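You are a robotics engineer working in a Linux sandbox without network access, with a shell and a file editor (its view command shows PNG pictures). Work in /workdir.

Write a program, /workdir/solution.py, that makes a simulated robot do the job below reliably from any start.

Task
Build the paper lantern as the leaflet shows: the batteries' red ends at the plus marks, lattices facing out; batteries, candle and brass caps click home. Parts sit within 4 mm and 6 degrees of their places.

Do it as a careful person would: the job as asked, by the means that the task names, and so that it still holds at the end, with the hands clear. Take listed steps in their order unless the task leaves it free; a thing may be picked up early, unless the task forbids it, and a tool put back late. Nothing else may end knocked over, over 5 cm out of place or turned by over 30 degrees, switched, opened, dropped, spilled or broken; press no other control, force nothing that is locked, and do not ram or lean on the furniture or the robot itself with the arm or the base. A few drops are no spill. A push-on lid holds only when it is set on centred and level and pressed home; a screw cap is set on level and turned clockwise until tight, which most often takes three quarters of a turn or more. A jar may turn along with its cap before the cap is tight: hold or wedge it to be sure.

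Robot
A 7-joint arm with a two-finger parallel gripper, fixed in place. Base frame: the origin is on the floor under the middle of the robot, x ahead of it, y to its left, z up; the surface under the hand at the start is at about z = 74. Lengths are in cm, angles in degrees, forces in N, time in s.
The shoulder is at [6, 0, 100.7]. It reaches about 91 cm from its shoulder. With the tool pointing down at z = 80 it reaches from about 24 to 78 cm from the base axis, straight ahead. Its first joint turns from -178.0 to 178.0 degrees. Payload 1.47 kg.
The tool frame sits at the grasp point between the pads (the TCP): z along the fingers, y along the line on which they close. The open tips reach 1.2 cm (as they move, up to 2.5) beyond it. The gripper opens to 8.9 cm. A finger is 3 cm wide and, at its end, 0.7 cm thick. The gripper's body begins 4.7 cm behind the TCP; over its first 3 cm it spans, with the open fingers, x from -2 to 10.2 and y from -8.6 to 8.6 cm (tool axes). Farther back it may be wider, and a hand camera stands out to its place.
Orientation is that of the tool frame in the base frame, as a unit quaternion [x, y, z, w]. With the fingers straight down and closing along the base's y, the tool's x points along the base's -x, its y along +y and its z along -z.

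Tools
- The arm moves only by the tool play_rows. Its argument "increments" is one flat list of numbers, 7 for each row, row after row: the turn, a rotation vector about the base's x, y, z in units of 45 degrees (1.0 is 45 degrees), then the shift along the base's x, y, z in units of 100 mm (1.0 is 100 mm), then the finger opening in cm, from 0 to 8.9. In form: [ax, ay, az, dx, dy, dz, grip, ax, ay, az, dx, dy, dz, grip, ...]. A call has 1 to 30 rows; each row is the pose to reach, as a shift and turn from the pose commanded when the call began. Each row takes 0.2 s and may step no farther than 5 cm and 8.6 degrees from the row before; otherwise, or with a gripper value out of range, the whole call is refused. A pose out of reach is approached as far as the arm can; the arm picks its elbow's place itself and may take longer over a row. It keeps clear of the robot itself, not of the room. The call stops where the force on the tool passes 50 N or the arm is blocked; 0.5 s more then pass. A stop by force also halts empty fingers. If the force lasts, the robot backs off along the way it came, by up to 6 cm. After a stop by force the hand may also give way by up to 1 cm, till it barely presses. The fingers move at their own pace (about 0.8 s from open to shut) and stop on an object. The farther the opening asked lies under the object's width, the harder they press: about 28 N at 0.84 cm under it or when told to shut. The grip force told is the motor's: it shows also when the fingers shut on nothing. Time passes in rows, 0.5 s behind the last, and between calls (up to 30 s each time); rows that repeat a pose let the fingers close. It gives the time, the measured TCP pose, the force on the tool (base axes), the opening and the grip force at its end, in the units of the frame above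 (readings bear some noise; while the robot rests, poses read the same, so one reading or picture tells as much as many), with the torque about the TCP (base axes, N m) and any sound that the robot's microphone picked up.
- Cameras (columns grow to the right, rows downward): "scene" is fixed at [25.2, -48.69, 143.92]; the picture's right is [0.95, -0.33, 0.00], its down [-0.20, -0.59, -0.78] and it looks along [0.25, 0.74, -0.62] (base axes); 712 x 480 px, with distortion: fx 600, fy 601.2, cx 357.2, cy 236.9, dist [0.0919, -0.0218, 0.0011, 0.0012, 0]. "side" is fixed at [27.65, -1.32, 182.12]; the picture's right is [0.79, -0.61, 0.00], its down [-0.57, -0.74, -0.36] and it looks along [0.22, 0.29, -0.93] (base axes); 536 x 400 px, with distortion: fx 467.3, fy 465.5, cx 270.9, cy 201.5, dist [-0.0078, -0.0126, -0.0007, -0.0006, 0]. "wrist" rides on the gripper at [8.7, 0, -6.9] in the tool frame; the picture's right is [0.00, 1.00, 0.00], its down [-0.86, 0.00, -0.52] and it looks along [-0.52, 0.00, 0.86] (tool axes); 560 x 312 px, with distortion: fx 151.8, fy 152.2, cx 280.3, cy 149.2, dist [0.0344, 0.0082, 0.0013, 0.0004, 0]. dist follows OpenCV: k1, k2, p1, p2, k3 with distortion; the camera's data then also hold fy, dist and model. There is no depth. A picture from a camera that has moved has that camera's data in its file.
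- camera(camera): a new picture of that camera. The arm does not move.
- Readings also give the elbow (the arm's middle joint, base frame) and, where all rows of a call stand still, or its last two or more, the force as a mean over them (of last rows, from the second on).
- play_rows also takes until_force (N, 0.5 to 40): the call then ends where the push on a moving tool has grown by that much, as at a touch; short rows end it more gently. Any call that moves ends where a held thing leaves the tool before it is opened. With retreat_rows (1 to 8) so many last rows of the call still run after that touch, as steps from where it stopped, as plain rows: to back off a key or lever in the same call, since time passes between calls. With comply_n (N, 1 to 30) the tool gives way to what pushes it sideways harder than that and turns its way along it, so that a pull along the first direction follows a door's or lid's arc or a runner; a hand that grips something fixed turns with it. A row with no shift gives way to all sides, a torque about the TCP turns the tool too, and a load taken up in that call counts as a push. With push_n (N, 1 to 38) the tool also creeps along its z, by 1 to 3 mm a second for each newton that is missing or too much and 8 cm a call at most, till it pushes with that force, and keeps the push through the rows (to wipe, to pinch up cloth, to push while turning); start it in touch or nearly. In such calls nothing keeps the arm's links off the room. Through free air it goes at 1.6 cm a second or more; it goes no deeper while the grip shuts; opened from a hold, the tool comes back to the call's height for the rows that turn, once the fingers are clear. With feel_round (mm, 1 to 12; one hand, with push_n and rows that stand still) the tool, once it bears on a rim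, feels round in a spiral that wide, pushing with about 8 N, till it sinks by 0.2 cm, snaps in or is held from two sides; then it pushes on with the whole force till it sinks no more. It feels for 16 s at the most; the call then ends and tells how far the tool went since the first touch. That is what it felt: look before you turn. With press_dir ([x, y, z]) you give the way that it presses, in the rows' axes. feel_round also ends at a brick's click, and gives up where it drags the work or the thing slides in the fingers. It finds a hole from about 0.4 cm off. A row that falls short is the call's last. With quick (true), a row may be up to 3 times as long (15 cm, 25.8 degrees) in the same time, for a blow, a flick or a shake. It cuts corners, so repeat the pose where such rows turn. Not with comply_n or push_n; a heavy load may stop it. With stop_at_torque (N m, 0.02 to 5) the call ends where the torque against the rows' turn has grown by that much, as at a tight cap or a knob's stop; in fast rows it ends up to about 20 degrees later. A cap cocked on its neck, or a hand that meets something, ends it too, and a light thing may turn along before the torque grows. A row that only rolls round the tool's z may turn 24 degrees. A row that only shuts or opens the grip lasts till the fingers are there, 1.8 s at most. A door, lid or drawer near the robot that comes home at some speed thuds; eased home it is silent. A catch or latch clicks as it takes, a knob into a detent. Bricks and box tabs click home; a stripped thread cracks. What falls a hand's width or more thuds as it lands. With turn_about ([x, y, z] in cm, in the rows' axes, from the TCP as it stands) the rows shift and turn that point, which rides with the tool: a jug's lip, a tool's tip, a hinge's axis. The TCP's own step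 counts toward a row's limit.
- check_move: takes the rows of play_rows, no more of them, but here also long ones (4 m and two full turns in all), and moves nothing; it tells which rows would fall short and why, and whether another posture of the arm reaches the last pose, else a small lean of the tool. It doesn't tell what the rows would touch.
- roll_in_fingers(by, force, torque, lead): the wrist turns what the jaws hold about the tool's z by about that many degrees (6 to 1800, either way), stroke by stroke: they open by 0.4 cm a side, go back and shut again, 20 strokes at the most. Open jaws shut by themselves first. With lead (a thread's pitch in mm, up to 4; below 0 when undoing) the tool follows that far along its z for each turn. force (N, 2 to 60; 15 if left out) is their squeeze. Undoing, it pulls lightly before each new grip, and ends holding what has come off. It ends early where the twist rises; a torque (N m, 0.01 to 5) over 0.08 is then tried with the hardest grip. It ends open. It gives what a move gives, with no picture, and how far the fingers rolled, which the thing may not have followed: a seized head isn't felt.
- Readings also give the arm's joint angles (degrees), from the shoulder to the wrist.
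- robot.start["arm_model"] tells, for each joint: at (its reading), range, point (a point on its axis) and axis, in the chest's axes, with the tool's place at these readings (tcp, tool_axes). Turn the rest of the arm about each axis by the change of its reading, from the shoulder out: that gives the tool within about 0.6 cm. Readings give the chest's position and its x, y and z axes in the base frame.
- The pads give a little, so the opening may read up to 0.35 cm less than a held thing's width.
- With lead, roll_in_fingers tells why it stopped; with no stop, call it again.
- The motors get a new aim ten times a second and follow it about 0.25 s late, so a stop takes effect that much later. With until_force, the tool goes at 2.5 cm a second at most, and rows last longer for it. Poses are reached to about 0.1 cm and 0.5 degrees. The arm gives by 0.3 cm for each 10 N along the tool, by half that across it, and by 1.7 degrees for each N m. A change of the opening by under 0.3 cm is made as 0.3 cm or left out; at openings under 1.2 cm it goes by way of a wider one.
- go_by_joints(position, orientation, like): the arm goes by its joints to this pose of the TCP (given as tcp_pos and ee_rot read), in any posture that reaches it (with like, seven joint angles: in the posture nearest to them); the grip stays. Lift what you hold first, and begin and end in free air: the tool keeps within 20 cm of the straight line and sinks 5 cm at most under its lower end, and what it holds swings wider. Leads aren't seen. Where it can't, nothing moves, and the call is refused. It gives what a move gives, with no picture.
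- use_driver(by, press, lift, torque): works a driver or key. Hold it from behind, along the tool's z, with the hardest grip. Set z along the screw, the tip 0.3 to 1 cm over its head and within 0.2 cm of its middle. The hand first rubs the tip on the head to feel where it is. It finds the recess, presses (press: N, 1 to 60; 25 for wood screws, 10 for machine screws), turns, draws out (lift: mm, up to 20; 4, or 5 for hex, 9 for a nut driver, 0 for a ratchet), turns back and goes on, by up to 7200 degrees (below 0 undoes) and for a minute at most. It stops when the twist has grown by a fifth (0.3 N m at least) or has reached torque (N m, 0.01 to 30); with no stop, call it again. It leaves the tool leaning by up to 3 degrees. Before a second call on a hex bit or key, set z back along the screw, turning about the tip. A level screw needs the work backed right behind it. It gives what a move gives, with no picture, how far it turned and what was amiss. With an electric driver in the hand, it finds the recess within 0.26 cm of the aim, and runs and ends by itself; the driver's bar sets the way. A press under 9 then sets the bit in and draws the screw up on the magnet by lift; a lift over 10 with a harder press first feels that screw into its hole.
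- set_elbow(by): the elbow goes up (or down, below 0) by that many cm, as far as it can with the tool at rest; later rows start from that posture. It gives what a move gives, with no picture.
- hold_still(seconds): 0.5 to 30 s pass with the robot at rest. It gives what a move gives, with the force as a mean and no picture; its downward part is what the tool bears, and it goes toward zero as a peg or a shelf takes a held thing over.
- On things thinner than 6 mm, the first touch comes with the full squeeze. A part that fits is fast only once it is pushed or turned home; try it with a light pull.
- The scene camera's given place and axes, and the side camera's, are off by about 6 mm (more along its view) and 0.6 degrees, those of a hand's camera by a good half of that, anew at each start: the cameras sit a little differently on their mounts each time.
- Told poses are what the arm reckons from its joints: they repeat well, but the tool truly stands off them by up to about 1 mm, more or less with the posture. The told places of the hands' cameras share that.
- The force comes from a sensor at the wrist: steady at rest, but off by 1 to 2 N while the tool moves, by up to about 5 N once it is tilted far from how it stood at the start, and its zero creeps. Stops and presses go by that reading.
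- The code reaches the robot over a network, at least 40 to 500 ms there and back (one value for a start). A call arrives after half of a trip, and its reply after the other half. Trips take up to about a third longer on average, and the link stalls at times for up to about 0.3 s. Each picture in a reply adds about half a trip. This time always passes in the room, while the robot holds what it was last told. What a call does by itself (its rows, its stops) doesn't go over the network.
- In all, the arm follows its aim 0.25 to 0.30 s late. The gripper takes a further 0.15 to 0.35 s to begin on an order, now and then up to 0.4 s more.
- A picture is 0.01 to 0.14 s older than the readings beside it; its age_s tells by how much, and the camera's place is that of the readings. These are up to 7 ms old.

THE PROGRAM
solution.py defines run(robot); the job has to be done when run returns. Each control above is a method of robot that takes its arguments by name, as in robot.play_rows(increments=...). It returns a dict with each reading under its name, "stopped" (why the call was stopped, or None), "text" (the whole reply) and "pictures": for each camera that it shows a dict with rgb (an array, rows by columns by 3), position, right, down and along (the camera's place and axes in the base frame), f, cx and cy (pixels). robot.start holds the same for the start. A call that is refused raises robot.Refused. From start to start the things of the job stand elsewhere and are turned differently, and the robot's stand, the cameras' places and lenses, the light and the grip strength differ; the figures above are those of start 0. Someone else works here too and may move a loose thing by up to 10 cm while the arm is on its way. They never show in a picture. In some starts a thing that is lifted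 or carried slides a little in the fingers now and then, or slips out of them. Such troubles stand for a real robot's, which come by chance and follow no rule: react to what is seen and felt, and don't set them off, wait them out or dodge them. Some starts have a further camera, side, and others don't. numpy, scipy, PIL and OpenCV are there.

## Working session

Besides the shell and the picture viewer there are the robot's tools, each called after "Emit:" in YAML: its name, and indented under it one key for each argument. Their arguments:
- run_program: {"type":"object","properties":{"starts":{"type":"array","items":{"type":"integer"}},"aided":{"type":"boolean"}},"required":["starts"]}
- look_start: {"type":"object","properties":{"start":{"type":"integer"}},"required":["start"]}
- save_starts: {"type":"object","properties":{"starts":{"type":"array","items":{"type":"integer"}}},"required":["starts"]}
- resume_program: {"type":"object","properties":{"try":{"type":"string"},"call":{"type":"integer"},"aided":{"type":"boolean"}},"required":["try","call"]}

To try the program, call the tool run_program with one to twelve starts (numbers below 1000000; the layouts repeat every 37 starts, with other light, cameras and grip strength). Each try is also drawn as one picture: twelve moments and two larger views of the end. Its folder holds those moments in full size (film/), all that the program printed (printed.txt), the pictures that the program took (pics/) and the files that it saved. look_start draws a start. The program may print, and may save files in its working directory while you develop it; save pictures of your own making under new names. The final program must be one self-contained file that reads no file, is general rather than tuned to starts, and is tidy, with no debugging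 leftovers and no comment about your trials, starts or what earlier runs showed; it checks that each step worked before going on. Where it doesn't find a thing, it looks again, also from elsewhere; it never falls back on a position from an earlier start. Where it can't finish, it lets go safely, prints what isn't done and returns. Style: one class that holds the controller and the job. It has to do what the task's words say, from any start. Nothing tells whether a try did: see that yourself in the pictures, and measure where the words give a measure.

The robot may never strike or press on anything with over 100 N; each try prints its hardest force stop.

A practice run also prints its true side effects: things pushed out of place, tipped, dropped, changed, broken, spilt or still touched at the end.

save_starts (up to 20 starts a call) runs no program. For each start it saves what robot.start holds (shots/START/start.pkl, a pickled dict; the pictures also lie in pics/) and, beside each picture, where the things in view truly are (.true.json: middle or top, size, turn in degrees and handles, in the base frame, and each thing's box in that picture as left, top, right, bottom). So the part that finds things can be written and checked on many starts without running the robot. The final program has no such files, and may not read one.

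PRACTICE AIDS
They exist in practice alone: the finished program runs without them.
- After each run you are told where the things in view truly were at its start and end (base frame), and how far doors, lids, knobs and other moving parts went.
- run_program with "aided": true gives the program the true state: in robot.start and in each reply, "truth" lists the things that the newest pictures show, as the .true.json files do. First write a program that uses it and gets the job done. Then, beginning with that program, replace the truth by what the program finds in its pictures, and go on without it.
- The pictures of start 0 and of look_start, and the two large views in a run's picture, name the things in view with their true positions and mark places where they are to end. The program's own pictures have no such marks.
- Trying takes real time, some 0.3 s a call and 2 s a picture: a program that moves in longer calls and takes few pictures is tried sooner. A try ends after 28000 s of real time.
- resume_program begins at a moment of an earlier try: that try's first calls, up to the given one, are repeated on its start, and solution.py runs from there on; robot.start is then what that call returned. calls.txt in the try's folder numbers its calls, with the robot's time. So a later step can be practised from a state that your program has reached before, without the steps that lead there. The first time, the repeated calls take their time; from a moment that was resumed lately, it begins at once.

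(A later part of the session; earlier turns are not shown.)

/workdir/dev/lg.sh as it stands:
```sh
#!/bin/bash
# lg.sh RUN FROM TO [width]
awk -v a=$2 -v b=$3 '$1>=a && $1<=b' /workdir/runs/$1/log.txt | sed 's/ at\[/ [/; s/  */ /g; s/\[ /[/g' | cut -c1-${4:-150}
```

Emit:
run_program:
  starts: [76,63,83,84,85,86,87,88,89,90,91,92]
  aided: true

```text
start 76: the program ran to its end; ended at 1080 s after 604 calls; force stops 0; side effects: none; picture: runs/033_start76/film.png
truly, at the start (base frame, cm): lantern plinth middle [36.8, -15.9, 76.0], turned 148.0 degrees; grooved post middle [44.9, -33.6, 83.0], turned -90.0 degrees; grooved post middle [44.9, -40.1, 83.0], turned -90.0 degrees; grooved post middle [44.9, -46.6, 83.0], turned -90.0 degrees; grooved post middle [44.9, -53.1, 83.0], turned -90.0 degrees; cream lattice panel middle [43.4, 21.7, 80.7], turned -89.0 degrees; red lattice panel middle [43.7, 7.3, 80.7], turned -89.0 degrees; cream lattice panel middle [50.4, 21.8, 80.7], turned -89.0 degrees; red lattice panel middle [50.7, 7.4, 80.7], turned -89.0 degrees; top rail middle [24.5, -37.9, 75.4], turned -90.0 degrees; top rail middle [29.5, -37.9, 75.4], turned -90.0 degrees; top rail middle [34.5, -37.9, 75.4], turned -90.0 degrees; top rail middle [39.5, -37.9, 75.4], turned -90.0 degrees; lantern roof middle [33.2, 7.3, 77.1], turned -89.0 degrees; lantern battery middle [25.1, -60.4, 74.7], turned -179.0 degrees; lantern battery middle [30.2, -53.1, 75.9], turned -90.0 degrees
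truly, at the end (base frame, cm): lantern plinth middle [36.8, -16.0, 76.0], turned 148.0 degrees; grooved post middle [38.8, -24.2, 83.1], turned 58.0 degrees; grooved post middle [45.1, -14.0, 83.0], turned 148.0 degrees; grooved post middle [28.6, -17.9, 83.0], turned -32.0 degrees; grooved post middle [34.9, -7.7, 83.1], turned -122.0 degrees; cream lattice panel middle [33.8, -21.1, 82.7], turned -32.0 degrees; red lattice panel middle [41.9, -19.1, 82.7], turned 59.0 degrees; cream lattice panel middle [40.0, -10.8, 82.7], turned 148.0 degrees; red lattice panel middle [31.7, -12.9, 82.7], turned -121.0 degrees; top rail middle [33.6, -21.0, 89.4], turned -32.0 degrees; top rail middle [40.0, -10.8, 89.4], turned -32.0 degrees; top rail middle [31.7, -12.8, 89.4], turned 58.0 degrees; top rail middle [41.9, -19.1, 89.4], turned 58.0 degrees; lantern roof middle [36.8, -16.0, 91.7], turned -122.0 degrees; lantern battery middle [38.7, -13.1, 77.9], turned 148.0 degrees; lantern battery middle [35.1, -18.9, 77.9], turned 148.0 degrees
313 581s MISHAP a red panel has slid in the fingers
The lantern is built.
604 1080s END cpu 92

start 63: the program ran to its end; ended at 842 s after 460 calls; force stops 0; side effects: none; picture: runs/033_start63/film.png
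truly, at the start (base frame, cm): lantern plinth middle [60.3, -9.0, 76.0], turned -13.0 degrees; grooved post middle [67.3, -28.3, 83.0], turned -93.0 degrees; grooved post middle [67.0, -34.8, 83.0], turned -93.0 degrees; grooved post middle [66.7, -41.3, 83.0], turned -93.0 degrees; grooved post middle [66.4, -47.7, 83.0], turned -93.0 degrees; cream lattice panel middle [61.5, 27.6, 80.7], turned -81.0 degrees; red lattice panel middle [63.8, 13.4, 80.7], turned -81.0 degrees; cream lattice panel middle [68.4, 28.7, 80.7], turned -81.0 degrees; red lattice panel middle [70.7, 14.5, 80.7], turned -81.0 degrees; top rail middle [46.7, -31.7, 75.4], turned -93.0 degrees; top rail middle [51.8, -29.3, 75.4], turned 99.0 degrees; top rail middle [56.7, -32.1, 75.4], turned -93.0 degrees; top rail middle [61.7, -32.3, 75.4], turned -93.0 degrees; lantern roof middle [53.3, 10.1, 77.1], turned 147.0 degrees; lantern battery middle [58.6, -53.2, 74.7], turned -17.0 degrees; lantern battery middle [48.0, -51.0, 75.5], turned -107.0 degrees
truly, at the end (base frame, cm): lantern plinth middle [60.3, -9.0, 76.0], turned -13.0 degrees; grooved post middle [67.5, -4.5, 83.0], turned 167.0 degrees; grooved post middle [64.8, -16.2, 83.0], turned 77.0 degrees; grooved post middle [55.8, -1.8, 83.0], turned -103.0 degrees; grooved post middle [53.1, -13.5, 83.0], turned -15.0 degrees; cream lattice panel middle [59.0, -14.8, 82.7], turned -13.0 degrees; red lattice panel middle [54.5, -7.6, 82.7], turned -103.0 degrees; cream lattice panel middle [61.7, -3.2, 82.7], turned 166.0 degrees; red lattice panel middle [62.3, 6.9, 76.8], turned -105.0 degrees; top rail middle [46.7, -31.7, 75.4], turned -93.0 degrees; top rail middle [51.8, -29.3, 75.4], turned 99.0 degrees; top rail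 middle [56.7, -32.1, 75.4], turned -93.0 degrees; top rail middle [61.7, -32.3, 75.4], turned -93.0 degrees; lantern roof middle [53.3, 10.1, 77.1], turned 147.0 degrees; lantern battery middle [61.2, -5.7, 77.9], turned -13.0 degrees; lantern battery middle [59.6, -12.3, 77.9], turned -13.0 degrees
85 158s TROUBLE the fingers met something at a battery
94 174s TROUBLE the fingers met something at a battery
103 190s TROUBLE the fingers met something at a battery
112 205s TROUBLE the fingers met something at a battery
121 220s TROUBLE the fingers met something at a battery
130 236s TROUBLE the fingers met something at a battery
Stopped: there is no way to take a red panel
Not done: red panels, lower rails, upper rails, brass caps, roof

start 83: the program ran to its end; ended at 1287 s after 679 calls; force stops 0; side effects: none; picture: runs/033_start83/film.png
truly, at the start (base frame, cm): lantern plinth middle [35.4, 23.3, 76.0], turned 129.0 degrees; grooved post middle [62.1, 20.3, 83.0], turned -44.0 degrees; grooved post middle [66.8, 15.8, 83.0], turned -44.0 degrees; grooved post middle [71.5, 11.3, 83.0], turned -44.0 degrees; grooved post middle [76.2, 6.8, 83.0], turned -44.0 degrees; cream lattice panel middle [15.2, 58.0, 80.7], turned -43.0 degrees; red lattice panel middle [25.7, 48.1, 80.7], turned -43.0 degrees; cream lattice panel middle [20.0, 63.1, 80.7], turned -43.0 degrees; red lattice panel middle [30.5, 53.2, 80.7], turned -43.0 degrees; top rail middle [45.9, 5.9, 75.4], turned 152.0 degrees; top rail middle [54.6, 6.2, 75.4], turned -44.0 degrees; top rail middle [58.0, 9.9, 75.4], turned -44.0 degrees; top rail middle [61.5, 13.5, 75.4], turned -44.0 degrees; lantern roof middle [21.1, 37.2, 77.1], turned 138.0 degrees; lantern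 battery middle [79.9, -5.6, 74.7], turned -147.0 degrees; lantern battery middle [66.0, -3.8, 75.9], turned -44.0 degrees
truly, at the end (base frame, cm): lantern plinth middle [35.4, 23.3, 76.0], turned 129.0 degrees; grooved post middle [36.3, 31.8, 83.0], turned -141.0 degrees; grooved post middle [43.8, 22.4, 83.0], turned 129.0 degrees; grooved post middle [34.4, 14.9, 83.0], turned 39.0 degrees; grooved post middle [27.0, 24.3, 83.0], turned -51.0 degrees; cream lattice panel middle [40.1, 27.0, 82.7], turned 128.0 degrees; red lattice panel middle [31.6, 28.1, 82.7], turned -141.0 degrees; cream lattice panel middle [30.7, 19.5, 82.7], turned -52.0 degrees; red lattice panel middle [51.6, 35.8, 79.9], turned -150.0 degrees; top rail middle [45.9, 5.9, 75.4], turned 152.0 degrees; top rail middle [54.6, 6.2, 75.4], turned -44.0 degrees; top rail middle [58.0, 9.9, 75.4], turned -44.0 degrees; top rail middle [61.5, 13.5, 75.4], turned -44.0 degrees; lantern roof middle [21.1, 37.2, 77.1], turned 138.0 degrees; lantern battery middle [32.7, 21.2, 77.9], turned 129.0 degrees; lantern battery middle [38.1, 25.5, 77.9], turned 129.0 degrees
267 537s MISHAP a red panel has slid in the fingers
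278 556s MISHAP a red panel slipped out of the fingers
278 556s TROUBLE a red panel slipped out of the fingers
324 637s TROUBLE a red panel was not found again
398 795s TROUBLE a red panel was not found again
444 877s TROUBLE a red panel was not found again
Stopped: a red panel was not found again
Not done: red panels, lower rails, upper rails, brass caps, roof

start 84: the program ran to its end; ended at 1208 s after 573 calls; force stops 0; side effects: none; picture: runs/033_start84/film.png
truly, at the start (base frame, cm): lantern plinth middle [47.4, -0.9, 76.0], turned 179.0 degrees; grooved post middle [53.0, -18.8, 83.0], turned -88.0 degrees; grooved post middle [53.2, -25.3, 83.0], turned -88.0 degrees; grooved post middle [53.4, -31.8, 83.0], turned -88.0 degrees; grooved post middle [53.6, -38.3, 83.0], turned -88.0 degrees; cream lattice panel middle [45.7, 37.2, 80.7], turned -80.0 degrees; red lattice panel middle [48.2, 23.0, 80.7], turned -80.0 degrees; cream lattice panel middle [52.6, 38.4, 80.7], turned -80.0 degrees; red lattice panel middle [55.1, 24.3, 80.7], turned -80.0 degrees; top rail middle [32.7, -23.8, 75.4], turned -88.0 degrees; top rail middle [37.5, -25.5, 75.4], turned 84.0 degrees; top rail middle [42.7, -23.5, 75.4], turned -88.0 degrees; top rail middle [47.7, -23.3, 75.4], turned -88.0 degrees; lantern roof middle [36.3, 17.0, 77.1], turned 45.0 degrees; lantern battery middle [48.7, -34.6, 75.5], turned -176.0 degrees; lantern battery middle [36.5, -44.2, 75.3], turned 94.0 degrees
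truly, at the end (base frame, cm): lantern plinth middle [47.4, -0.9, 76.0], turned 179.0 degrees; grooved post middle [53.6, 5.1, 83.0], turned 179.0 degrees; grooved post middle [53.3, -7.0, 83.0], turned 89.0 degrees; grooved post middle [41.3, -6.8, 83.0], turned -1.0 degrees; grooved post middle [41.5, 5.3, 83.0], turned -91.0 degrees; cream lattice panel middle [47.3, -6.8, 82.7], turned -1.0 degrees; red lattice panel middle [41.4, -0.7, 82.7], turned -91.0 degrees; cream lattice panel middle [47.6, 5.2, 82.7], turned 179.0 degrees; red lattice panel middle [53.4, -0.9, 82.7], turned 89.0 degrees; top rail middle [47.6, 5.2, 89.4], turned -1.0 degrees; top rail middle [47.4, -6.8, 89.4], turned 179.0 degrees; top rail middle [41.5, -0.7, 89.4], turned -91.0 degrees; top rail middle [53.5, -0.9, 89.4], turned -91.0 degrees; lantern roof middle [47.5, -0.8, 91.7], turned -1.0 degrees; lantern battery middle [47.4, -4.3, 77.9], turned 179.0 degrees; lantern battery middle [47.6, 2.5, 77.9], turned 179.0 degrees
112 253s TROUBLE a candle slipped out of the fingers
The lantern is built.
573 1208s END cpu 86

start 85: the program ran to its end; ended at 1128 s after 578 calls; force stops 0; side effects: none; picture: runs/033_start85/film.png
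truly, at the start (base frame, cm): lantern plinth middle [50.1, 4.2, 76.0], turned 44.0 degrees; grooved post middle [52.0, -15.0, 83.0], turned -90.0 degrees; grooved post middle [52.0, -21.5, 83.0], turned -90.0 degrees; grooved post middle [52.0, -28.0, 83.0], turned -90.0 degrees; grooved post middle [52.0, -34.5, 83.0], turned -90.0 degrees; cream lattice panel middle [44.1, 44.2, 80.7], turned -89.0 degrees; red lattice panel middle [44.3, 29.8, 80.7], turned -89.0 degrees; cream lattice panel middle [51.1, 44.3, 80.7], turned -89.0 degrees; red lattice panel middle [51.3, 29.9, 80.7], turned -89.0 degrees; top rail middle [28.8, -22.2, 75.2], turned 87.0 degrees; top rail middle [36.6, -19.3, 75.4], turned -90.0 degrees; top rail middle [41.6, -19.3, 75.4], turned -90.0 degrees; top rail middle [46.6, -19.3, 75.4], turned -90.0 degrees; lantern roof middle [34.1, 23.0, 77.1], turned 92.0 degrees; lantern battery middle [31.0, -10.1, 75.5], turned -166.0 degrees; lantern battery middle [37.3, -40.2, 74.7], turned 176.0 degrees
truly, at the end (base frame, cm): lantern plinth middle [50.1, 4.2, 76.0], turned 44.0 degrees; grooved post middle [58.6, 4.2, 83.0], turned 135.0 degrees; grooved post middle [50.2, 12.7, 83.0], turned -135.0 degrees; grooved post middle [50.1, -4.2, 83.0], turned 45.0 degrees; grooved post middle [41.7, 4.3, 83.0], turned -45.0 degrees; cream lattice panel middle [54.4, 0.0, 82.7], turned 44.0 degrees; red lattice panel middle [45.9, 0.0, 82.7], turned -46.0 degrees; cream lattice panel middle [46.0, 8.6, 82.7], turned -135.0 degrees; red lattice panel middle [54.5, 8.4, 82.7], turned 134.0 degrees; top rail middle [46.0, 8.5, 89.4], turned -136.0 degrees; top rail middle [54.4, 0.0, 89.4], turned 45.0 degrees; top rail middle [45.9,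 0.1, 89.4], turned -46.0 degrees; top rail middle [54.5, 8.4, 89.4], turned -46.0 degrees; lantern roof middle [50.2, 4.3, 91.7], turned 45.0 degrees; lantern battery middle [52.6, 1.9, 77.9], turned 44.0 degrees; lantern battery middle [47.8, 6.8, 77.9], turned 44.0 degrees
The lantern is built.
578 1128s END cpu 81

start 86: the program ran to its end; ended at 725 s after 352 calls; force stops 0; side effects: none; picture: runs/033_start86/film.png
truly, at the start (base frame, cm): lantern plinth middle [41.6, 38.1, 76.0], turned -157.0 degrees; grooved post middle [60.8, 30.0, 83.0], turned -45.0 degrees; grooved post middle [65.4, 25.5, 83.0], turned -45.0 degrees; grooved post middle [70.0, 20.9, 83.0], turned -45.0 degrees; grooved post middle [74.7, 16.3, 83.0], turned -45.0 degrees; cream lattice panel middle [9.0, 70.0, 80.7], turned -37.0 degrees; red lattice panel middle [20.5, 61.4, 80.7], turned -37.0 degrees; cream lattice panel middle [13.1, 75.6, 80.7], turned -37.0 degrees; red lattice panel middle [24.7, 67.1, 80.7], turned -37.0 degrees; top rail middle [49.5, 12.5, 75.4], turned -45.0 degrees; top rail middle [53.0, 16.1, 75.4], turned -45.0 degrees; top rail middle [56.5, 19.6, 75.4], turned -45.0 degrees; top rail middle [60.1, 23.2, 75.4], turned -45.0 degrees; lantern roof middle [17.4, 47.6, 77.1], turned -135.0 degrees; lantern battery middle [48.9, 4.7, 74.7], turned 141.0 degrees; lantern battery middle [71.6, 7.7, 75.5], turned -123.0 degrees
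truly, at the end (base frame, cm): lantern plinth middle [41.6, 38.1, 76.0], turned -157.0 degrees; grooved post middle [44.8, 46.0, 83.0], turned -157.0 degrees; grooved post middle [49.5, 35.0, 83.0], turned 112.0 degrees; grooved post middle [33.7, 41.3, 83.0], turned -67.0 degrees; grooved post middle [38.4, 30.3, 83.0], turned 23.0 degrees; cream lattice panel middle [44.0, 32.7, 82.7], turned 23.0 degrees; red lattice panel middle [32.9, 58.9, 75.6], turned -123.0 degrees; cream lattice panel middle [39.3, 43.7, 82.7], turned -157.0 degrees; red lattice panel middle [36.0, 35.8, 82.7], turned -67.0 degrees; top rail middle [49.5, 12.5, 75.4], turned -45.0 degrees; top rail middle [53.0, 16.1, 75.4], turned -45.0 degrees; top rail middle [56.5, 19.6, 75.4], turned -45.0 degrees; top rail middle [60.1, 23.2, 75.4], turned -45.0 degrees; lantern roof middle [17.4, 47.6, 77.1], turned -135.0 degrees; lantern battery middle [43.0, 35.0, 77.9], turned -157.0 degrees; lantern battery middle [40.3, 41.2, 77.9], turned -157.0 degrees
303 638s MISHAP a red panel has slid in the fingers
315 660s MISHAP a red panel slipped out of the fingers
315 660s TROUBLE a red panel slipped out of the fingers
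323 677s TROUBLE there is no way to take a red panel
327 684s TROUBLE there is no way to take a red panel
331 691s TROUBLE there is no way to take a red panel
Stopped: there is no way to take a red panel
Not done: red panels, lower rails, upper rails, brass caps, roof

start 87: the program ran to its end; ended at 1092 s after 599 calls; force stops 0; side effects: none; picture: runs/033_start87/film.png
truly, at the start (base frame, cm): lantern plinth middle [43.2, 41.2, 76.0], turned -58.0 degrees; grooved post middle [61.2, 31.0, 83.0], turned -50.0 degrees; grooved post middle [65.4, 26.1, 83.0], turned -50.0 degrees; grooved post middle [69.6, 21.1, 83.0], turned -50.0 degrees; grooved post middle [73.8, 16.1, 83.0], turned -50.0 degrees; cream lattice panel middle [14.6, 67.9, 80.7], turned -48.0 degrees; red lattice panel middle [24.2, 57.2, 80.7], turned -48.0 degrees; cream lattice panel middle [19.9, 72.6, 80.7], turned -48.0 degrees; red lattice panel middle [29.4, 61.8, 80.7], turned -48.0 degrees; top rail middle [48.4, 14.6, 75.4], turned -50.0 degrees; top rail middle [52.2, 17.8, 75.4], turned -50.0 degrees; top rail middle [56.0, 21.1, 75.4], turned -50.0 degrees; top rail middle [59.8, 24.3, 75.4], turned -50.0 degrees; lantern roof middle [13.1, 48.5, 77.1], turned -84.0 degrees; lantern battery middle [53.0, 2.9, 75.1], turned -120.0 degrees; lantern battery middle [69.7, 5.7, 74.7], turned -136.0 degrees
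truly, at the end (base frame, cm): lantern plinth middle [43.2, 41.2, 76.0], turned -58.0 degrees; grooved post middle [45.0, 49.4, 83.0], turned -148.0 degrees; grooved post middle [51.5, 39.3, 83.0], turned 122.0 degrees; grooved post middle [34.9, 43.0, 83.1], turned -58.0 degrees; grooved post middle [41.4, 32.9, 83.0], turned 32.0 degrees; cream lattice panel middle [48.3, 44.4, 82.7], turned 123.0 degrees; red lattice panel middle [46.5, 36.1, 82.7], turned 32.0 degrees; cream lattice panel middle [38.1, 38.0, 82.7], turned -57.0 degrees; red lattice panel middle [40.0, 46.3, 82.7], turned -148.0 degrees; top rail middle [38.2, 37.9, 89.4], turned 123.0 degrees; top rail middle [48.3, 44.4, 89.4], turned 123.0 degrees; top rail middle [46.5, 36.1, 89.4], turned 33.0 degrees; top rail middle [40.0, 46.2, 89.4], turned 33.0 degrees; lantern roof middle [43.2, 41.1, 91.7], turned -148.0 degrees; lantern battery middle [46.1, 43.0, 77.9], turned -58.0 degrees; lantern battery middle [40.3, 39.3, 77.9], turned -58.0 degrees
443 832s MISHAP a cap slipped out of the fingers
443 832s TROUBLE a cap slipped out of the fingers
548 1010s TROUBLE the fingers met something at a cap
The lantern is built.
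599 1092s END cpu 96

start 88: the program ran to its end; ended at 1143 s after 558 calls; force stops 0; side effects: none; picture: runs/033_start88/film.png
truly, at the start (base frame, cm): lantern plinth middle [47.8, 4.5, 76.0], turned -111.0 degrees; grooved post middle [50.7, -13.8, 83.0], turned -83.0 degrees; grooved post middle [51.5, -20.2, 83.0], turned -83.0 degrees; grooved post middle [52.3, -26.7, 83.0], turned -83.0 degrees; grooved post middle [53.1, -33.1, 83.0], turned -83.0 degrees; cream lattice panel middle [46.3, 43.7, 80.7], turned -90.0 degrees; red lattice panel middle [46.3, 29.3, 80.7], turned -90.0 degrees; cream lattice panel middle [53.3, 43.7, 80.7], turned -90.0 degrees; red lattice panel middle [53.3, 29.3, 80.7], turned -90.0 degrees; top rail middle [31.0, -20.5, 75.4], turned -83.0 degrees; top rail middle [36.0, -19.9, 75.4], turned -83.0 degrees; top rail middle [40.9, -19.3, 75.4], turned -83.0 degrees; top rail middle [45.9, -18.7, 75.4], turned -83.0 degrees; lantern roof middle [32.7, 24.1, 77.1], turned -10.0 degrees; lantern battery middle [26.2, -36.3, 74.7], turned 60.0 degrees; lantern battery middle [45.6, -42.2, 74.7], turned 28.0 degrees
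truly, at the end (base frame, cm): lantern plinth middle [47.8, 4.5, 76.0], turned -111.0 degrees; grooved post middle [55.6, 7.9, 83.0], turned 159.0 degrees; grooved post middle [51.3, -3.2, 83.0], turned 69.0 degrees; grooved post middle [44.4, 12.3, 83.0], turned -111.0 degrees; grooved post middle [40.1, 1.2, 83.1], turned -21.0 degrees; cream lattice panel middle [53.4, 2.4, 82.7], turned 69.0 degrees; red lattice panel middle [45.7, -1.1, 82.7], turned -22.0 degrees; cream lattice panel middle [42.3, 6.8, 82.7], turned -111.0 degrees; red lattice panel middle [50.0, 10.1, 82.7], turned 158.0 degrees; top rail middle [42.3, 6.7, 89.4], turned 68.0 degrees; top rail middle [53.4, 2.4, 89.4], turned 69.0 degrees; top rail middle [45.7, -1.1, 89.4], turned -21.0 degrees; top rail middle [50.0, 10.1, 89.4], turned -21.0 degrees; lantern roof middle [47.8, 4.6, 91.7], turned -22.0 degrees; lantern battery middle [44.7, 5.9, 78.0], turned -111.0 degrees; lantern battery middle [51.0, 3.3, 77.9], turned -111.0 degrees
436 919s MISHAP a cap slipped out of the fingers
436 919s TROUBLE a cap slipped out of the fingers
The lantern is built.
558 1143s END cpu 89

start 89: the program ran to its end; ended at 1102 s after 565 calls; force stops 0; side effects: none; picture: runs/033_start89/film.png
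truly, at the start (base frame, cm): lantern plinth middle [38.8, 37.3, 76.0], turned -94.0 degrees; grooved post middle [56.8, 27.5, 83.0], turned -49.0 degrees; grooved post middle [61.1, 22.6, 83.0], turned -49.0 degrees; grooved post middle [65.4, 17.7, 83.0], turned -49.0 degrees; grooved post middle [69.7, 12.8, 83.0], turned -49.0 degrees; cream lattice panel middle [8.9, 64.9, 80.7], turned -40.0 degrees; red lattice panel middle [19.9, 55.6, 80.7], turned -40.0 degrees; cream lattice panel middle [13.4, 70.2, 80.7], turned -40.0 degrees; red lattice panel middle [24.4, 61.0, 80.7], turned -40.0 degrees; top rail middle [44.3, 10.7, 75.4], turned -49.0 degrees; top rail middle [48.1, 14.0, 75.4], turned -49.0 degrees; top rail middle [51.8, 17.4, 75.4], turned -49.0 degrees; top rail middle [55.6, 20.7, 75.4], turned -49.0 degrees; lantern roof middle [13.0, 47.7, 77.1], turned -40.0 degrees; lantern battery middle [53.1, -7.4, 74.7], turned -22.0 degrees; lantern battery middle [62.7, -0.7, 75.2], turned 133.0 degrees
truly, at the end (base frame, cm): lantern plinth middle [38.9, 37.3, 76.0], turned -94.0 degrees; grooved post middle [45.3, 42.8, 83.0], turned 176.0 degrees; grooved post middle [33.3, 43.7, 83.0], turned -94.0 degrees; grooved post middle [44.4, 30.9, 83.0], turned 86.0 degrees; grooved post middle [32.5, 31.7, 83.0], turned -4.0 degrees; cream lattice panel middle [44.8, 36.9, 82.7], turned 86.0 degrees; red lattice panel middle [38.5, 31.3, 82.7], turned -4.0 degrees; cream lattice panel middle [32.8, 37.8, 82.7], turned -94.0 degrees; red lattice panel middle [39.4, 43.3, 82.7], turned 176.0 degrees; top rail middle [32.9, 37.8, 89.4], turned 86.0 degrees; top rail middle [44.9, 36.9, 89.4], turned 86.0 degrees; top rail middle [38.5, 31.3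, 89.4], turned -4.0 degrees; top rail middle [39.3, 43.3, 89.4], turned -4.0 degrees; lantern roof middle [38.9, 37.4, 91.7], turned -94.0 degrees; lantern battery middle [42.3, 37.1, 77.9], turned -94.0 degrees; lantern battery middle [35.5, 37.6, 77.9], turned -94.0 degrees
243 483s MISHAP a cream panel has slid in the fingers
The lantern is built.
565 1102s END cpu 98

start 90: the program ran to its end; ended at 1122 s after 582 calls; force stops 0; side effects: none; picture: runs/033_start90/film.png
truly, at the start (base frame, cm): lantern plinth middle [39.7, 33.6, 76.0], turned 137.0 degrees; grooved post middle [54.1, 26.1, 83.0], turned -43.0 degrees; grooved post middle [58.8, 21.7, 83.0], turned -43.0 degrees; grooved post middle [63.6, 17.3, 83.0], turned -43.0 degrees; grooved post middle [68.4, 12.8, 83.0], turned -43.0 degrees; cream lattice panel middle [11.5, 59.8, 80.7], turned -45.0 degrees; red lattice panel middle [21.6, 49.5, 80.7], turned -45.0 degrees; cream lattice panel middle [16.5, 64.7, 80.7], turned -45.0 degrees; red lattice panel middle [26.6, 54.4, 80.7], turned -45.0 degrees; top rail middle [43.3, 8.2, 75.4], turned -43.0 degrees; top rail middle [46.7, 11.9, 75.4], turned -43.0 degrees; top rail middle [50.1, 15.6, 75.4], turned -43.0 degrees; top rail middle [53.5, 19.2, 75.4], turned -43.0 degrees; lantern roof middle [10.3, 46.1, 77.1], turned 97.0 degrees; lantern battery middle [49.7, -2.7, 75.2], turned 58.0 degrees; lantern battery middle [63.2, -1.3, 75.2], turned 144.0 degrees
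truly, at the end (base frame, cm): lantern plinth middle [39.7, 33.6, 76.0], turned 137.0 degrees; grooved post middle [39.5, 42.1, 83.1], turned -133.0 degrees; grooved post middle [48.2, 33.9, 83.1], turned 137.0 degrees; grooved post middle [40.0, 25.1, 83.1], turned 47.0 degrees; grooved post middle [31.2, 33.3, 83.1], turned -43.0 degrees; cream lattice panel middle [35.6, 29.2, 82.7], turned -43.0 degrees; red lattice panel middle [44.1, 29.5, 82.7], turned 47.0 degrees; cream lattice panel middle [43.9, 38.0, 82.7], turned 137.0 degrees; red lattice panel middle [35.3, 37.8, 82.7], turned -133.0 degrees; top rail middle [35.5, 29.2, 89.4], turned -43.0 degrees; top rail middle [43.8, 37.9, 89.4], turned -44.0 degrees; top rail middle [35.4, 37.7, 89.4], turned 46.0 degrees; top rail middle [44.1, 29.5, 89.4], turned 46.0 degrees; lantern roof middle [39.7, 33.5, 91.7], turned 47.0 degrees; lantern battery middle [37.5, 31.0, 77.9], turned 137.0 degrees; lantern battery middle [42.0, 36.1, 77.9], turned 137.0 degrees
509 998s MISHAP a cap slipped out of the fingers
509 998s TROUBLE a cap slipped out of the fingers
The lantern is built.
582 1122s END cpu 82

start 91: the program ran to its end; ended at 1076 s after 597 calls; force stops 0; side effects: none; picture: runs/033_start91/film.png
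truly, at the start (base frame, cm): lantern plinth middle [46.8, -10.9, 76.0], turned -63.0 degrees; grooved post middle [52.0, -30.0, 83.0], turned -90.0 degrees; grooved post middle [52.0, -36.5, 83.0], turned -90.0 degrees; grooved post middle [52.0, -43.0, 83.0], turned -90.0 degrees; grooved post middle [52.0, -49.5, 83.0], turned -90.0 degrees; cream lattice panel middle [47.0, 29.6, 80.7], turned -95.0 degrees; red lattice panel middle [45.7, 15.2, 80.7], turned -95.0 degrees; cream lattice panel middle [54.0, 28.9, 80.7], turned -95.0 degrees; red lattice panel middle [52.6, 14.6, 80.7], turned -95.0 degrees; top rail middle [31.6, -34.3, 75.4], turned -90.0 degrees; top rail middle [42.5, -54.9, 75.1], turned -2.0 degrees; top rail middle [41.6, -34.3, 75.4], turned -90.0 degrees; top rail middle [46.6, -34.3, 75.4], turned -90.0 degrees; lantern roof middle [32.2, 9.9, 77.1], turned 171.0 degrees; lantern battery middle [38.5, -46.4, 75.5], turned 1.0 degrees; lantern battery middle [27.7, -53.9, 75.2], turned -1.0 degrees
truly, at the end (base frame, cm): lantern plinth middle [46.8, -10.9, 76.0], turned -63.0 degrees; grooved post middle [54.9, -13.5, 83.0], turned 117.0 degrees; grooved post middle [44.2, -19.0, 83.0], turned 28.0 degrees; grooved post middle [38.7, -8.3, 83.0], turned -63.0 degrees; grooved post middle [49.3, -2.8, 83.0], turned -153.0 degrees; cream lattice panel middle [41.4, -13.7, 82.7], turned -63.0 degrees; red lattice panel middle [49.5, -16.2, 82.7], turned 27.0 degrees; cream lattice panel middle [52.1, -8.2, 82.7], turned 118.0 degrees; red lattice panel middle [44.0, -5.6, 82.7], turned -153.0 degrees; top rail middle [41.5, -13.7, 89.4], turned -62.0 degrees; top rail middle [64.1, -3.9, 74.6], turned 0.0 degrees; top rail middle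 [44.0, -5.6, 89.4], turned 27.0 degrees; top rail middle [52.1, -8.2, 89.4], turned -62.0 degrees; lantern roof middle [32.2, 9.9, 77.1], turned 171.0 degrees; lantern battery middle [43.8, -12.5, 77.9], turned -63.0 degrees; electric candle middle [46.8, -10.9, 79.9], turned -82.0 degrees
230 398s TROUBLE a post slipped out of the fingers
281 497s MISHAP a cream panel has slid in the fingers
568 1023s TROUBLE there is no way to take a rail
572 1030s TROUBLE there is no way to take a rail
576 1036s TROUBLE there is no way to take a rail
580 1043s TROUBLE there is no way to take a rail
Stopped: there is no way to take a rail
Not done: upper rails, brass caps, roof

start 92: the program ran to its end; ended at 1033 s after 525 calls; force stops 0; side effects: none; picture: runs/033_start92/film.png
truly, at the start (base frame, cm): lantern plinth middle [42.3, -2.5, 76.0], turned 56.0 degrees; grooved post middle [50.1, -26.6, 83.0], turned -98.0 degrees; grooved post middle [49.3, -33.1, 83.0], turned -98.0 degrees; grooved post middle [48.4, -39.5, 83.0], turned -98.0 degrees; grooved post middle [47.5, -46.0, 83.0], turned -98.0 degrees; cream lattice panel middle [42.3, 32.9, 80.7], turned -93.0 degrees; red lattice panel middle [41.5, 18.5, 80.7], turned -93.0 degrees; cream lattice panel middle [49.2, 32.6, 80.7], turned -93.0 degrees; red lattice panel middle [48.5, 18.2, 80.7], turned -93.0 degrees; top rail middle [24.1, -31.2, 74.6], turned -96.0 degrees; top rail middle [34.3, -28.8, 75.4], turned -98.0 degrees; top rail middle [39.3, -29.5, 75.4], turned -98.0 degrees; top rail middle [44.2, -30.2, 75.4], turned -98.0 degrees; lantern roof middle [29.8, 16.7, 77.1], turned -99.0 degrees; lantern battery middle [31.9, -54.4, 74.7], turned 156.0 degrees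; lantern battery middle [38.9, -42.7, 75.5], turned -60.0 degrees
truly, at the end (base frame, cm): lantern plinth middle [42.3, -2.5, 76.0], turned 56.0 degrees; grooved post middle [50.6, -0.9, 83.0], turned 146.0 degrees; grooved post middle [43.9, -10.8, 83.0], turned 56.0 degrees; grooved post middle [40.7, 5.9, 83.0], turned -124.0 degrees; grooved post middle [34.0, -4.0, 83.0], turned -34.0 degrees; cream lattice panel middle [47.3, -5.8, 82.7], turned 56.0 degrees; red lattice panel middle [39.0, -7.4, 82.7], turned -35.0 degrees; cream lattice panel middle [37.4, 1.0, 82.7], turned -124.0 degrees; red lattice panel middle [45.7, 2.5, 82.7], turned 146.0 degrees; top rail middle [37.4, 0.9, 89.4], turned 55.0 degrees; top rail middle [47.3, -5.9, 89.4], turned 56.0 degrees; top rail middle [38.9, -7.4, 89.4], turned -34.0 degrees; top rail middle [45.7, 2.5, 89.4], turned -35.0 degrees; lantern roof middle [42.3, -2.4, 91.7], turned -124.0 degrees; lantern battery middle [45.1, -4.4, 77.9], turned 56.0 degrees; lantern battery middle [39.6, -0.5, 77.9], turned 56.0 degrees
The lantern is built.
525 1033s END cpu 80
```

```bash
cd /workdir; dev/lg.sh 033_start83 255 280 210; awk '$1>=258 && $1<=278' runs/033_start83/calls.log | cut -c1-215
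```

```text
255 512s plinth #92 plinth s0.56 c0.58 n2831 [35.23 23.33 76.03] err[-0.17 0.03 0.03] yaw-1 t0 1 [-0.02 -0. 0.06] -0.0
255 512s check #93 cream panel s0.84 c1.00 n172 [39.94 27.05 82.68] err[-0.16 0.05 -0.02] yaw-0 t0 0.04 [0.02 -0.02 -0.02] [0.84 0.76 0.82 0.81 0.1 0.35]
255 512s --- red panels cpu 49
257 515s refit #94 red panel s0.83 c0.99 n147 [30.33 53.2 80.7 ] err[-0.17 0. -0. ] yaw-0 t0 0.84 [0.06 0.03 -0. ] [-0.03 -0.09 -0.19]
257 515s plan red panel ('red panels', 0) cost 1.0 open 2.4 gap 0.60 tilt 0/0 [0. 0. 9.77 0. 180. 0. ]
260 522s refit #95 red panel s0.82 c1.00 n401 [30.39 53.16 80.7 ] err[-0.11 -0.04 0. ] yaw-0 t0 0.82 [0.06 -0.04 0. ] [0.31 0.41 0.18]
265 531s hold #96 red panel s0.40 c0.90 n262 [30.47 53.15 84.41] err[-0.03 -0.05 2.01] yaw-1 t0 [-0.07 0. -1.14] | alt 0.80 n229 [-0.05 2. -0.12] 0.6
265 531s slid #97 red panel s0.80 c0.95 n229 [30.4 53.22 82.42] err[-0.1 0.02 0.02] yaw-0 t0 [-0.05 2. -0.12]
267 537s hold #98 red panel s0.71 c0.81 n229 [31.39 27.93 97.63] err[-0.21 -0.07 0.03] yaw-0 t0 [-0.08 0. -0.16] | alt 0.71 n229 [-0.08 -0. -0.18] 0.6
267 537s plinth #99 plinth s0.55 c0.92 n1856 [35.22 23.34 75.99] err[-0.18 0.04 -0.01] yaw-0 t0 1 [-0. 0.01 0.01] 0.2
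267 537s MISHAP a red panel has slid in the fingers
267 537s replan None cost 0.0 tilt 0 [52.11 36.07 85.73]
269 541s hold #100 red panel s0.75 c0.87 n229 [51.92 36.07 82.87] err[-0.18 -0.03 0.07] yaw-0 t0 [-0.04 0.01 0.05] | alt 0.77 n228 [-0.06 0.08 0.14] 0.6
277 554s squared #101 red panel s0.78 c0.80 n259 [51.65 35.95 82.9 ] err[-0.45 -0.25 -0. ] yaw-0 t0 [0.34 0. 0. -0.02 0. -0.16]
277 554s replan ('red panels', 0) cost 0.0 tilt 0 [31.77 28.26 86.57]
278 556s MISHAP a red panel slipped out of the fingers
278 556s TROUBLE a red panel slipped out of the fingers
278 556s --- red panels cpu 51
258 519.4 play_rows 16r g2.4  [30.29, 53.26, 91.73] F [-0.6, -0.3, -0.2] T [0.04, -0.06, 0.02] w 2.41 0.1 [33, 30, 40, 92, -21, 66, 1] 
259 521.9 play_rows 9r g2.4  [30.31, 53.24, 90.26] F [-0.5, -0.5, -0.1] T [0.06, -0.04, 0.02] w 2.41 0.1 [26, 36, 51, 93, -30, 66, -53] 
260 None camera  {'camera': 'wrist'} None F None T None w None None [] 
261 523.3 play_rows 1r g2.4  [30.49, 53.13, 90.29] F [-0.4, -0.4, -0.4] T [0.05, -0.04, 0.01] w 2.41 0.0 [25, 35, 51, 93, -29, 66, -53] 
262 527.4 play_rows 17r g2.4 {'until_force': 5} [30.39, 53.13, 84.52] F [-0.6, -0.3, -0.4] T [0.04, -0.06, 0.02] w 2.41 0.0 [27, 39, 48, 97, -33, 59, -51] 
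263 529.1 play_rows 2r g0.0  [30.39, 53.13, 84.53] F [-0.5, -0.5, -0.3] T [0.07, -0.07, 0.03] w 0.6 27.2 [27, 39, 48, 97, -33, 59, -51] mean force: [-0.45, -0.39, -0.28]
264 530.8 play_rows 5r g0.0  [30.41, 53.2, 88.25] F [-0.6, -0.2, -0.6] T [0.02, -0.07, 0.02] w 0.6 27.2 [26, 37, 50, 94, -30, 63, -52] 
265 None camera  {'camera': 'wrist'} None F None T None w None None [] 
266 536.8 play_rows 23r g0.0  [31.55, 28.02, 103.46] F [-0.5, -0.2, -0.2] T [0.01, -0.04, 0.03] w 0.6 27.4 [-1, -26, 40, 125, 17, 77, -7] 
267 None camera  {'camera': 'wrist'} None F None T None w None None [] 
268 541.1 play_rows 15r g0.0  [52.12, 36.14, 88.72] F [-0.5, -0.3, -0.5] T [0.04, -0.05, 0.03] w 0.6 27.3 [4, 33, 42, 95, -25, 62, 24] 
269 None camera  {'camera': 'wrist'} None F None T None w None None [] 
270 542.5 play_rows 2r g0.0  [52.13, 36.16, 88.72] F [-0.7, -0.5, -0.4] T [0.07, -0.08, 0.03] w 0.6 27.0 [4, 33, 42, 95, -25, 62, 24] 
271 544.2 play_rows 5r g0.0 {'until_force': 4} [52.18, 36.11, 86.44] F [-0.3, -0.7, -0.2] T [0.09, -0.03, 0.03] w 0.6 26.7 [5, 35, 41, 96, -26, 59, 24] 
272 547.3 play_rows 22r g0.0 {'until_force': 3} [52.16, 36.13, 85.81] F [-0.5, -0.4, 0.3] T [0.1, -0.11, 0.03] w 0.6 26.8 [5, 35, 41, 96, -26, 58, 25] stopped in row 12: the force on the tool changed by as much as w
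273 549.0 play_rows 2r g1.3  [52.16, 36.13, 85.81] F [-0.2, -0.4, -0.1] T [0.06, -0.01, 0.03] w 1.27 0.1 [5, 35, 41, 96, -26, 58, 25] mean force: [-0.46, -0.36, 0.06]
274 550.9 play_rows 6r g1.3 {'until_force': 6} [52.07, 36.1, 83.79] F [-0.6, -0.5, 0.0] T [0.06, -0.05, 0.02] w 1.27 0.0 [6, 37, 40, 97, -27, 56, 25] 
275 552.6 play_rows 2r g0.0  [52.08, 36.08, 83.77] F [-0.4, -0.4, -0.3] T [0.05, -0.03, 0.02] w 0.6 26.6 [6, 37, 40, 97, -27, 56, 25] mean force: [-0.35, -0.38, -0.11]
276 554.2 play_rows 4r g0.0  [52.01, 36.11, 86.74] F [-0.9, -0.4, -0.2] T [0.05, -0.1, 0.02] w 0.6 27.4 [5, 34, 41, 96, -25, 60, 24] 
277 None camera  {'camera': 'wrist'} None F None T None w None None [] 
278 556.2 play_rows 15r g0.0  [52.05, 36.09, 99.22] F [-0.4, -0.7, 0.0] T [0.08, -0.04, 0.02] w 0.0 22.5 [6, 28, 43, 83, -19, 76, 20] stopped in row 4: the held thing left the tool; the commanded pose is now the mea
```

```bash
cd /workdir && dev/lg.sh 033_start86 293 316 210; awk '$1>=296 && $1<=315' runs/033_start86/calls.log | cut -c1-215; grep -n -E "TROUBLE|MISHAP" runs/033_start63/log.txt | cut -c1-100 | head -20
```

```text
293 616s refit #98 red panel s0.84 c0.86 n617 [20.67 61.34 80.69] err[0.17 -0.06 -0.01] yaw1 t0 0.86 [0. -0.03 -0. ] [-0.42 -0.16 0.3 ]
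298 625s hold #99 red panel s0.84 c0.71 n280 [20.81 61.31 84.35] err[0.21 -0.19 -0.05] yaw-0 t0 [-0.03 0.01 -0.59] | alt 0.84 n281 [0.01 0.12 0.58] 0.59
301 635s hold #100 red panel s0.51 c1.00 n273 [47.17 40.53 97.67] err[-0.03 0.13 0.57] yaw0 t1 [0. 0.01 -0.44] | alt 0.73 n269 [0.04 0.68 0.23] 0.59
301 635s slid #101 red panel s0.73 c1.00 n269 [47.21 40.45 97. ] err[0.01 0.05 -0.1 ] yaw0 t1 [0.04 0.68 0.23]
301 635s plinth #102 plinth s0.56 c0.84 n2194 [41.62 38.11 75.99] err[0.02 0.01 -0.01] yaw0 t0 1 [-0.05 -0.03 0.02] 0.0
303 638s hold #103 red panel s0.74 c1.00 n270 [47.19 40.44 97.66] err[-0.01 0.04 -0.04] yaw0 t1 [0.02 -0.01 0.16] | alt 0.74 n271 [0.03 -0.02 0.23] 0.59
303 638s plinth #104 plinth s0.58 c0.78 n2148 [41.64 38.1 75.99] err[0.04 0. -0.01] yaw0 t0 1 [0.02 -0. 0.02] -0.0
303 638s MISHAP a red panel has slid in the fingers
303 638s replan None cost 0.0 tilt 0 [37.98 55.96 84.44]
306 645s hold #105 red panel s0.91 c1.00 n266 [37.98 55.99 82.88] err[-0.02 -0.11 -0.02] yaw-0 t0 [-0.06 -0. 0.06] | alt 0.91 n275 [-0.04 -0.02 0.19] 0.59
314 658s squared #106 red panel s0.89 c1.00 n276 [38.09 56.06 82.9 ] err[0.09 -0.14 0. ] yaw-0 t0 [-0.07 0. -0. -0.1 0.02 0.1 ]
314 658s replan ('red panels', 1) cost 0.4 tilt 0 [47.12 40.54 86.6 ]
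315 660s MISHAP a red panel slipped out of the fingers
315 660s TROUBLE a red panel slipped out of the fingers
315 660s --- red panels cpu 52
296 623.7 play_rows 2r g0.0  [20.68, 61.38, 84.55] F [-0.4, -0.5, 0.3] T [0.12, -0.08, -0.01] w 0.59 27.1 [60, 41, 23, 82, -17, 61, -57] mean force: [-0.42, -0.53, 0.21]
297 625.4 play_rows 5r g0.0  [20.75, 61.38, 88.27] F [-0.6, -0.5, -0.3] T [0.1, -0.1, -0.01] w 0.59 27.6 [60, 39, 24, 80, -16, 66, -58] 
298 None camera  {'camera': 'wrist'} None F None T None w None None [] 
299 631.3 play_rows 21r g0.0  [37.07, 51.47, 103.18] F [-0.6, -0.5, -0.5] T [0.08, -0.08, 0.0] w 0.59 27.3 [55, 27, 5, 70, -3, 84, 33] 
300 635.2 play_rows 16r g0.0  [47.17, 40.44, 101.58] F [-0.5, -0.5, -0.1] T [0.1, -0.09, 0.0] w 0.59 27.0 [53, 20, -10, 83, 3, 77, 110] 
301 None camera  {'camera': 'wrist'} None F None T None w None None [] 
302 637.8 play_rows 6r g0.0  [47.12, 40.47, 102.16] F [-0.5, -0.6, 0.0] T [0.1, -0.08, 0.0] w 0.59 27.6 [53, 21, -10, 82, 3, 78, 110] 
303 None camera  {'camera': 'wrist'} None F None T None w None None [] 
304 643.0 play_rows 18r g0.0  [38.7, 55.14, 105.44] F [-0.4, -0.2, -0.1] T [0.05, -0.07, -0.01] w 0.59 27.0 [56, 40, 8, 46, -5, 94, 9] 
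305 645.3 play_rows 8r g0.0  [37.96, 55.95, 87.38] F [-0.5, -0.4, -0.2] T [0.07, -0.07, -0.01] w 0.59 27.0 [54, 40, 10, 77, -7, 64, 4] 
306 None camera  {'camera': 'wrist'} None F None T None w None None [] 
307 647.0 play_rows 2r g0.0  [37.99, 55.97, 87.42] F [-0.5, -0.3, -0.1] T [0.07, -0.08, -0.01] w 0.59 27.8 [54, 40, 10, 77, -7, 64, 4] 
308 648.7 play_rows 5r g0.0 {'until_force': 4} [38.03, 56.0, 85.1] F [-0.4, -0.6, -0.2] T [0.11, -0.07, 0.0] w 0.59 26.9 [54, 41, 10, 78, -7, 61, 4] 
309 652.2 play_rows 22r g0.0 {'until_force': 3} [38.05, 56.01, 84.41] F [-0.5, -0.3, 0.8] T [0.08, -0.07, 0.0] w 0.59 27.1 [54, 42, 10, 78, -7, 60, 4] stopped in row 13: the force on the tool changed by as much as w
310 653.6 play_rows 2r g1.3  [38.05, 56.01, 84.4] F [-0.4, -0.5, 0.2] T [0.1, -0.08, 0.0] w 1.28 0.0 [54, 42, 10, 78, -7, 60, 4] mean force: [-0.46, -0.51, 0.36]
311 654.7 play_rows 2r g1.3 {'until_force': 6} [38.03, 55.98, 83.78] F [-0.3, -0.5, 0.2] T [0.1, -0.05, -0.01] w 1.28 0.1 [54, 42, 10, 79, -7, 60, 5] 
312 656.4 play_rows 2r g0.0  [38.03, 55.98, 83.8] F [-0.4, -0.5, 0.3] T [0.11, -0.07, -0.01] w 0.59 27.5 [54, 42, 10, 79, -7, 60, 5] mean force: [-0.33, -0.5, 0.19]
313 658.0 play_rows 4r g0.0  [38.05, 55.99, 86.82] F [-0.3, -0.4, 0.0] T [0.08, -0.05, -0.01] w 0.59 27.3 [53, 40, 10, 77, -7, 64, 4] 
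314 None camera  {'camera': 'wrist'} None F None T None w None None [] 
315 660.4 play_rows 22r g0.0  [37.97, 55.94, 101.06] F [0.0, -0.9, 0.1] T [0.15, -0.01, -0.01] w 0.0 22.5 [54, 38, 11, 57, -6, 85, 4] stopped in row 5: the held thing left the tool; the commanded pose is now the mea
44:85 158s TROUBLE the fingers met something at a battery
49:94 174s TROUBLE the fingers met something at a battery
54:103 190s TROUBLE the fingers met something at a battery
59:112 205s TROUBLE the fingers met something at a battery
64:121 220s TROUBLE the fingers met something at a battery
69:130 236s TROUBLE the fingers met something at a battery
196:377 678s MISHAP a red panel slipped out of the fingers
197:377 678s TROUBLE a red panel slipped out of the fingers
219:430 792s TROUBLE there is no way to take a red panel
222:434 799s TROUBLE there is no way to take a red panel
225:438 805s TROUBLE there is no way to take a red panel
229:443 812s TROUBLE there is no way to take a red panel
232:447 818s TROUBLE there is no way to take a red panel
235:451 823s TROUBLE there is no way to take a red panel
238:455 831s TROUBLE there is no way to take a red panel
241:459 838s TROUBLE there is no way to take a red panel
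```

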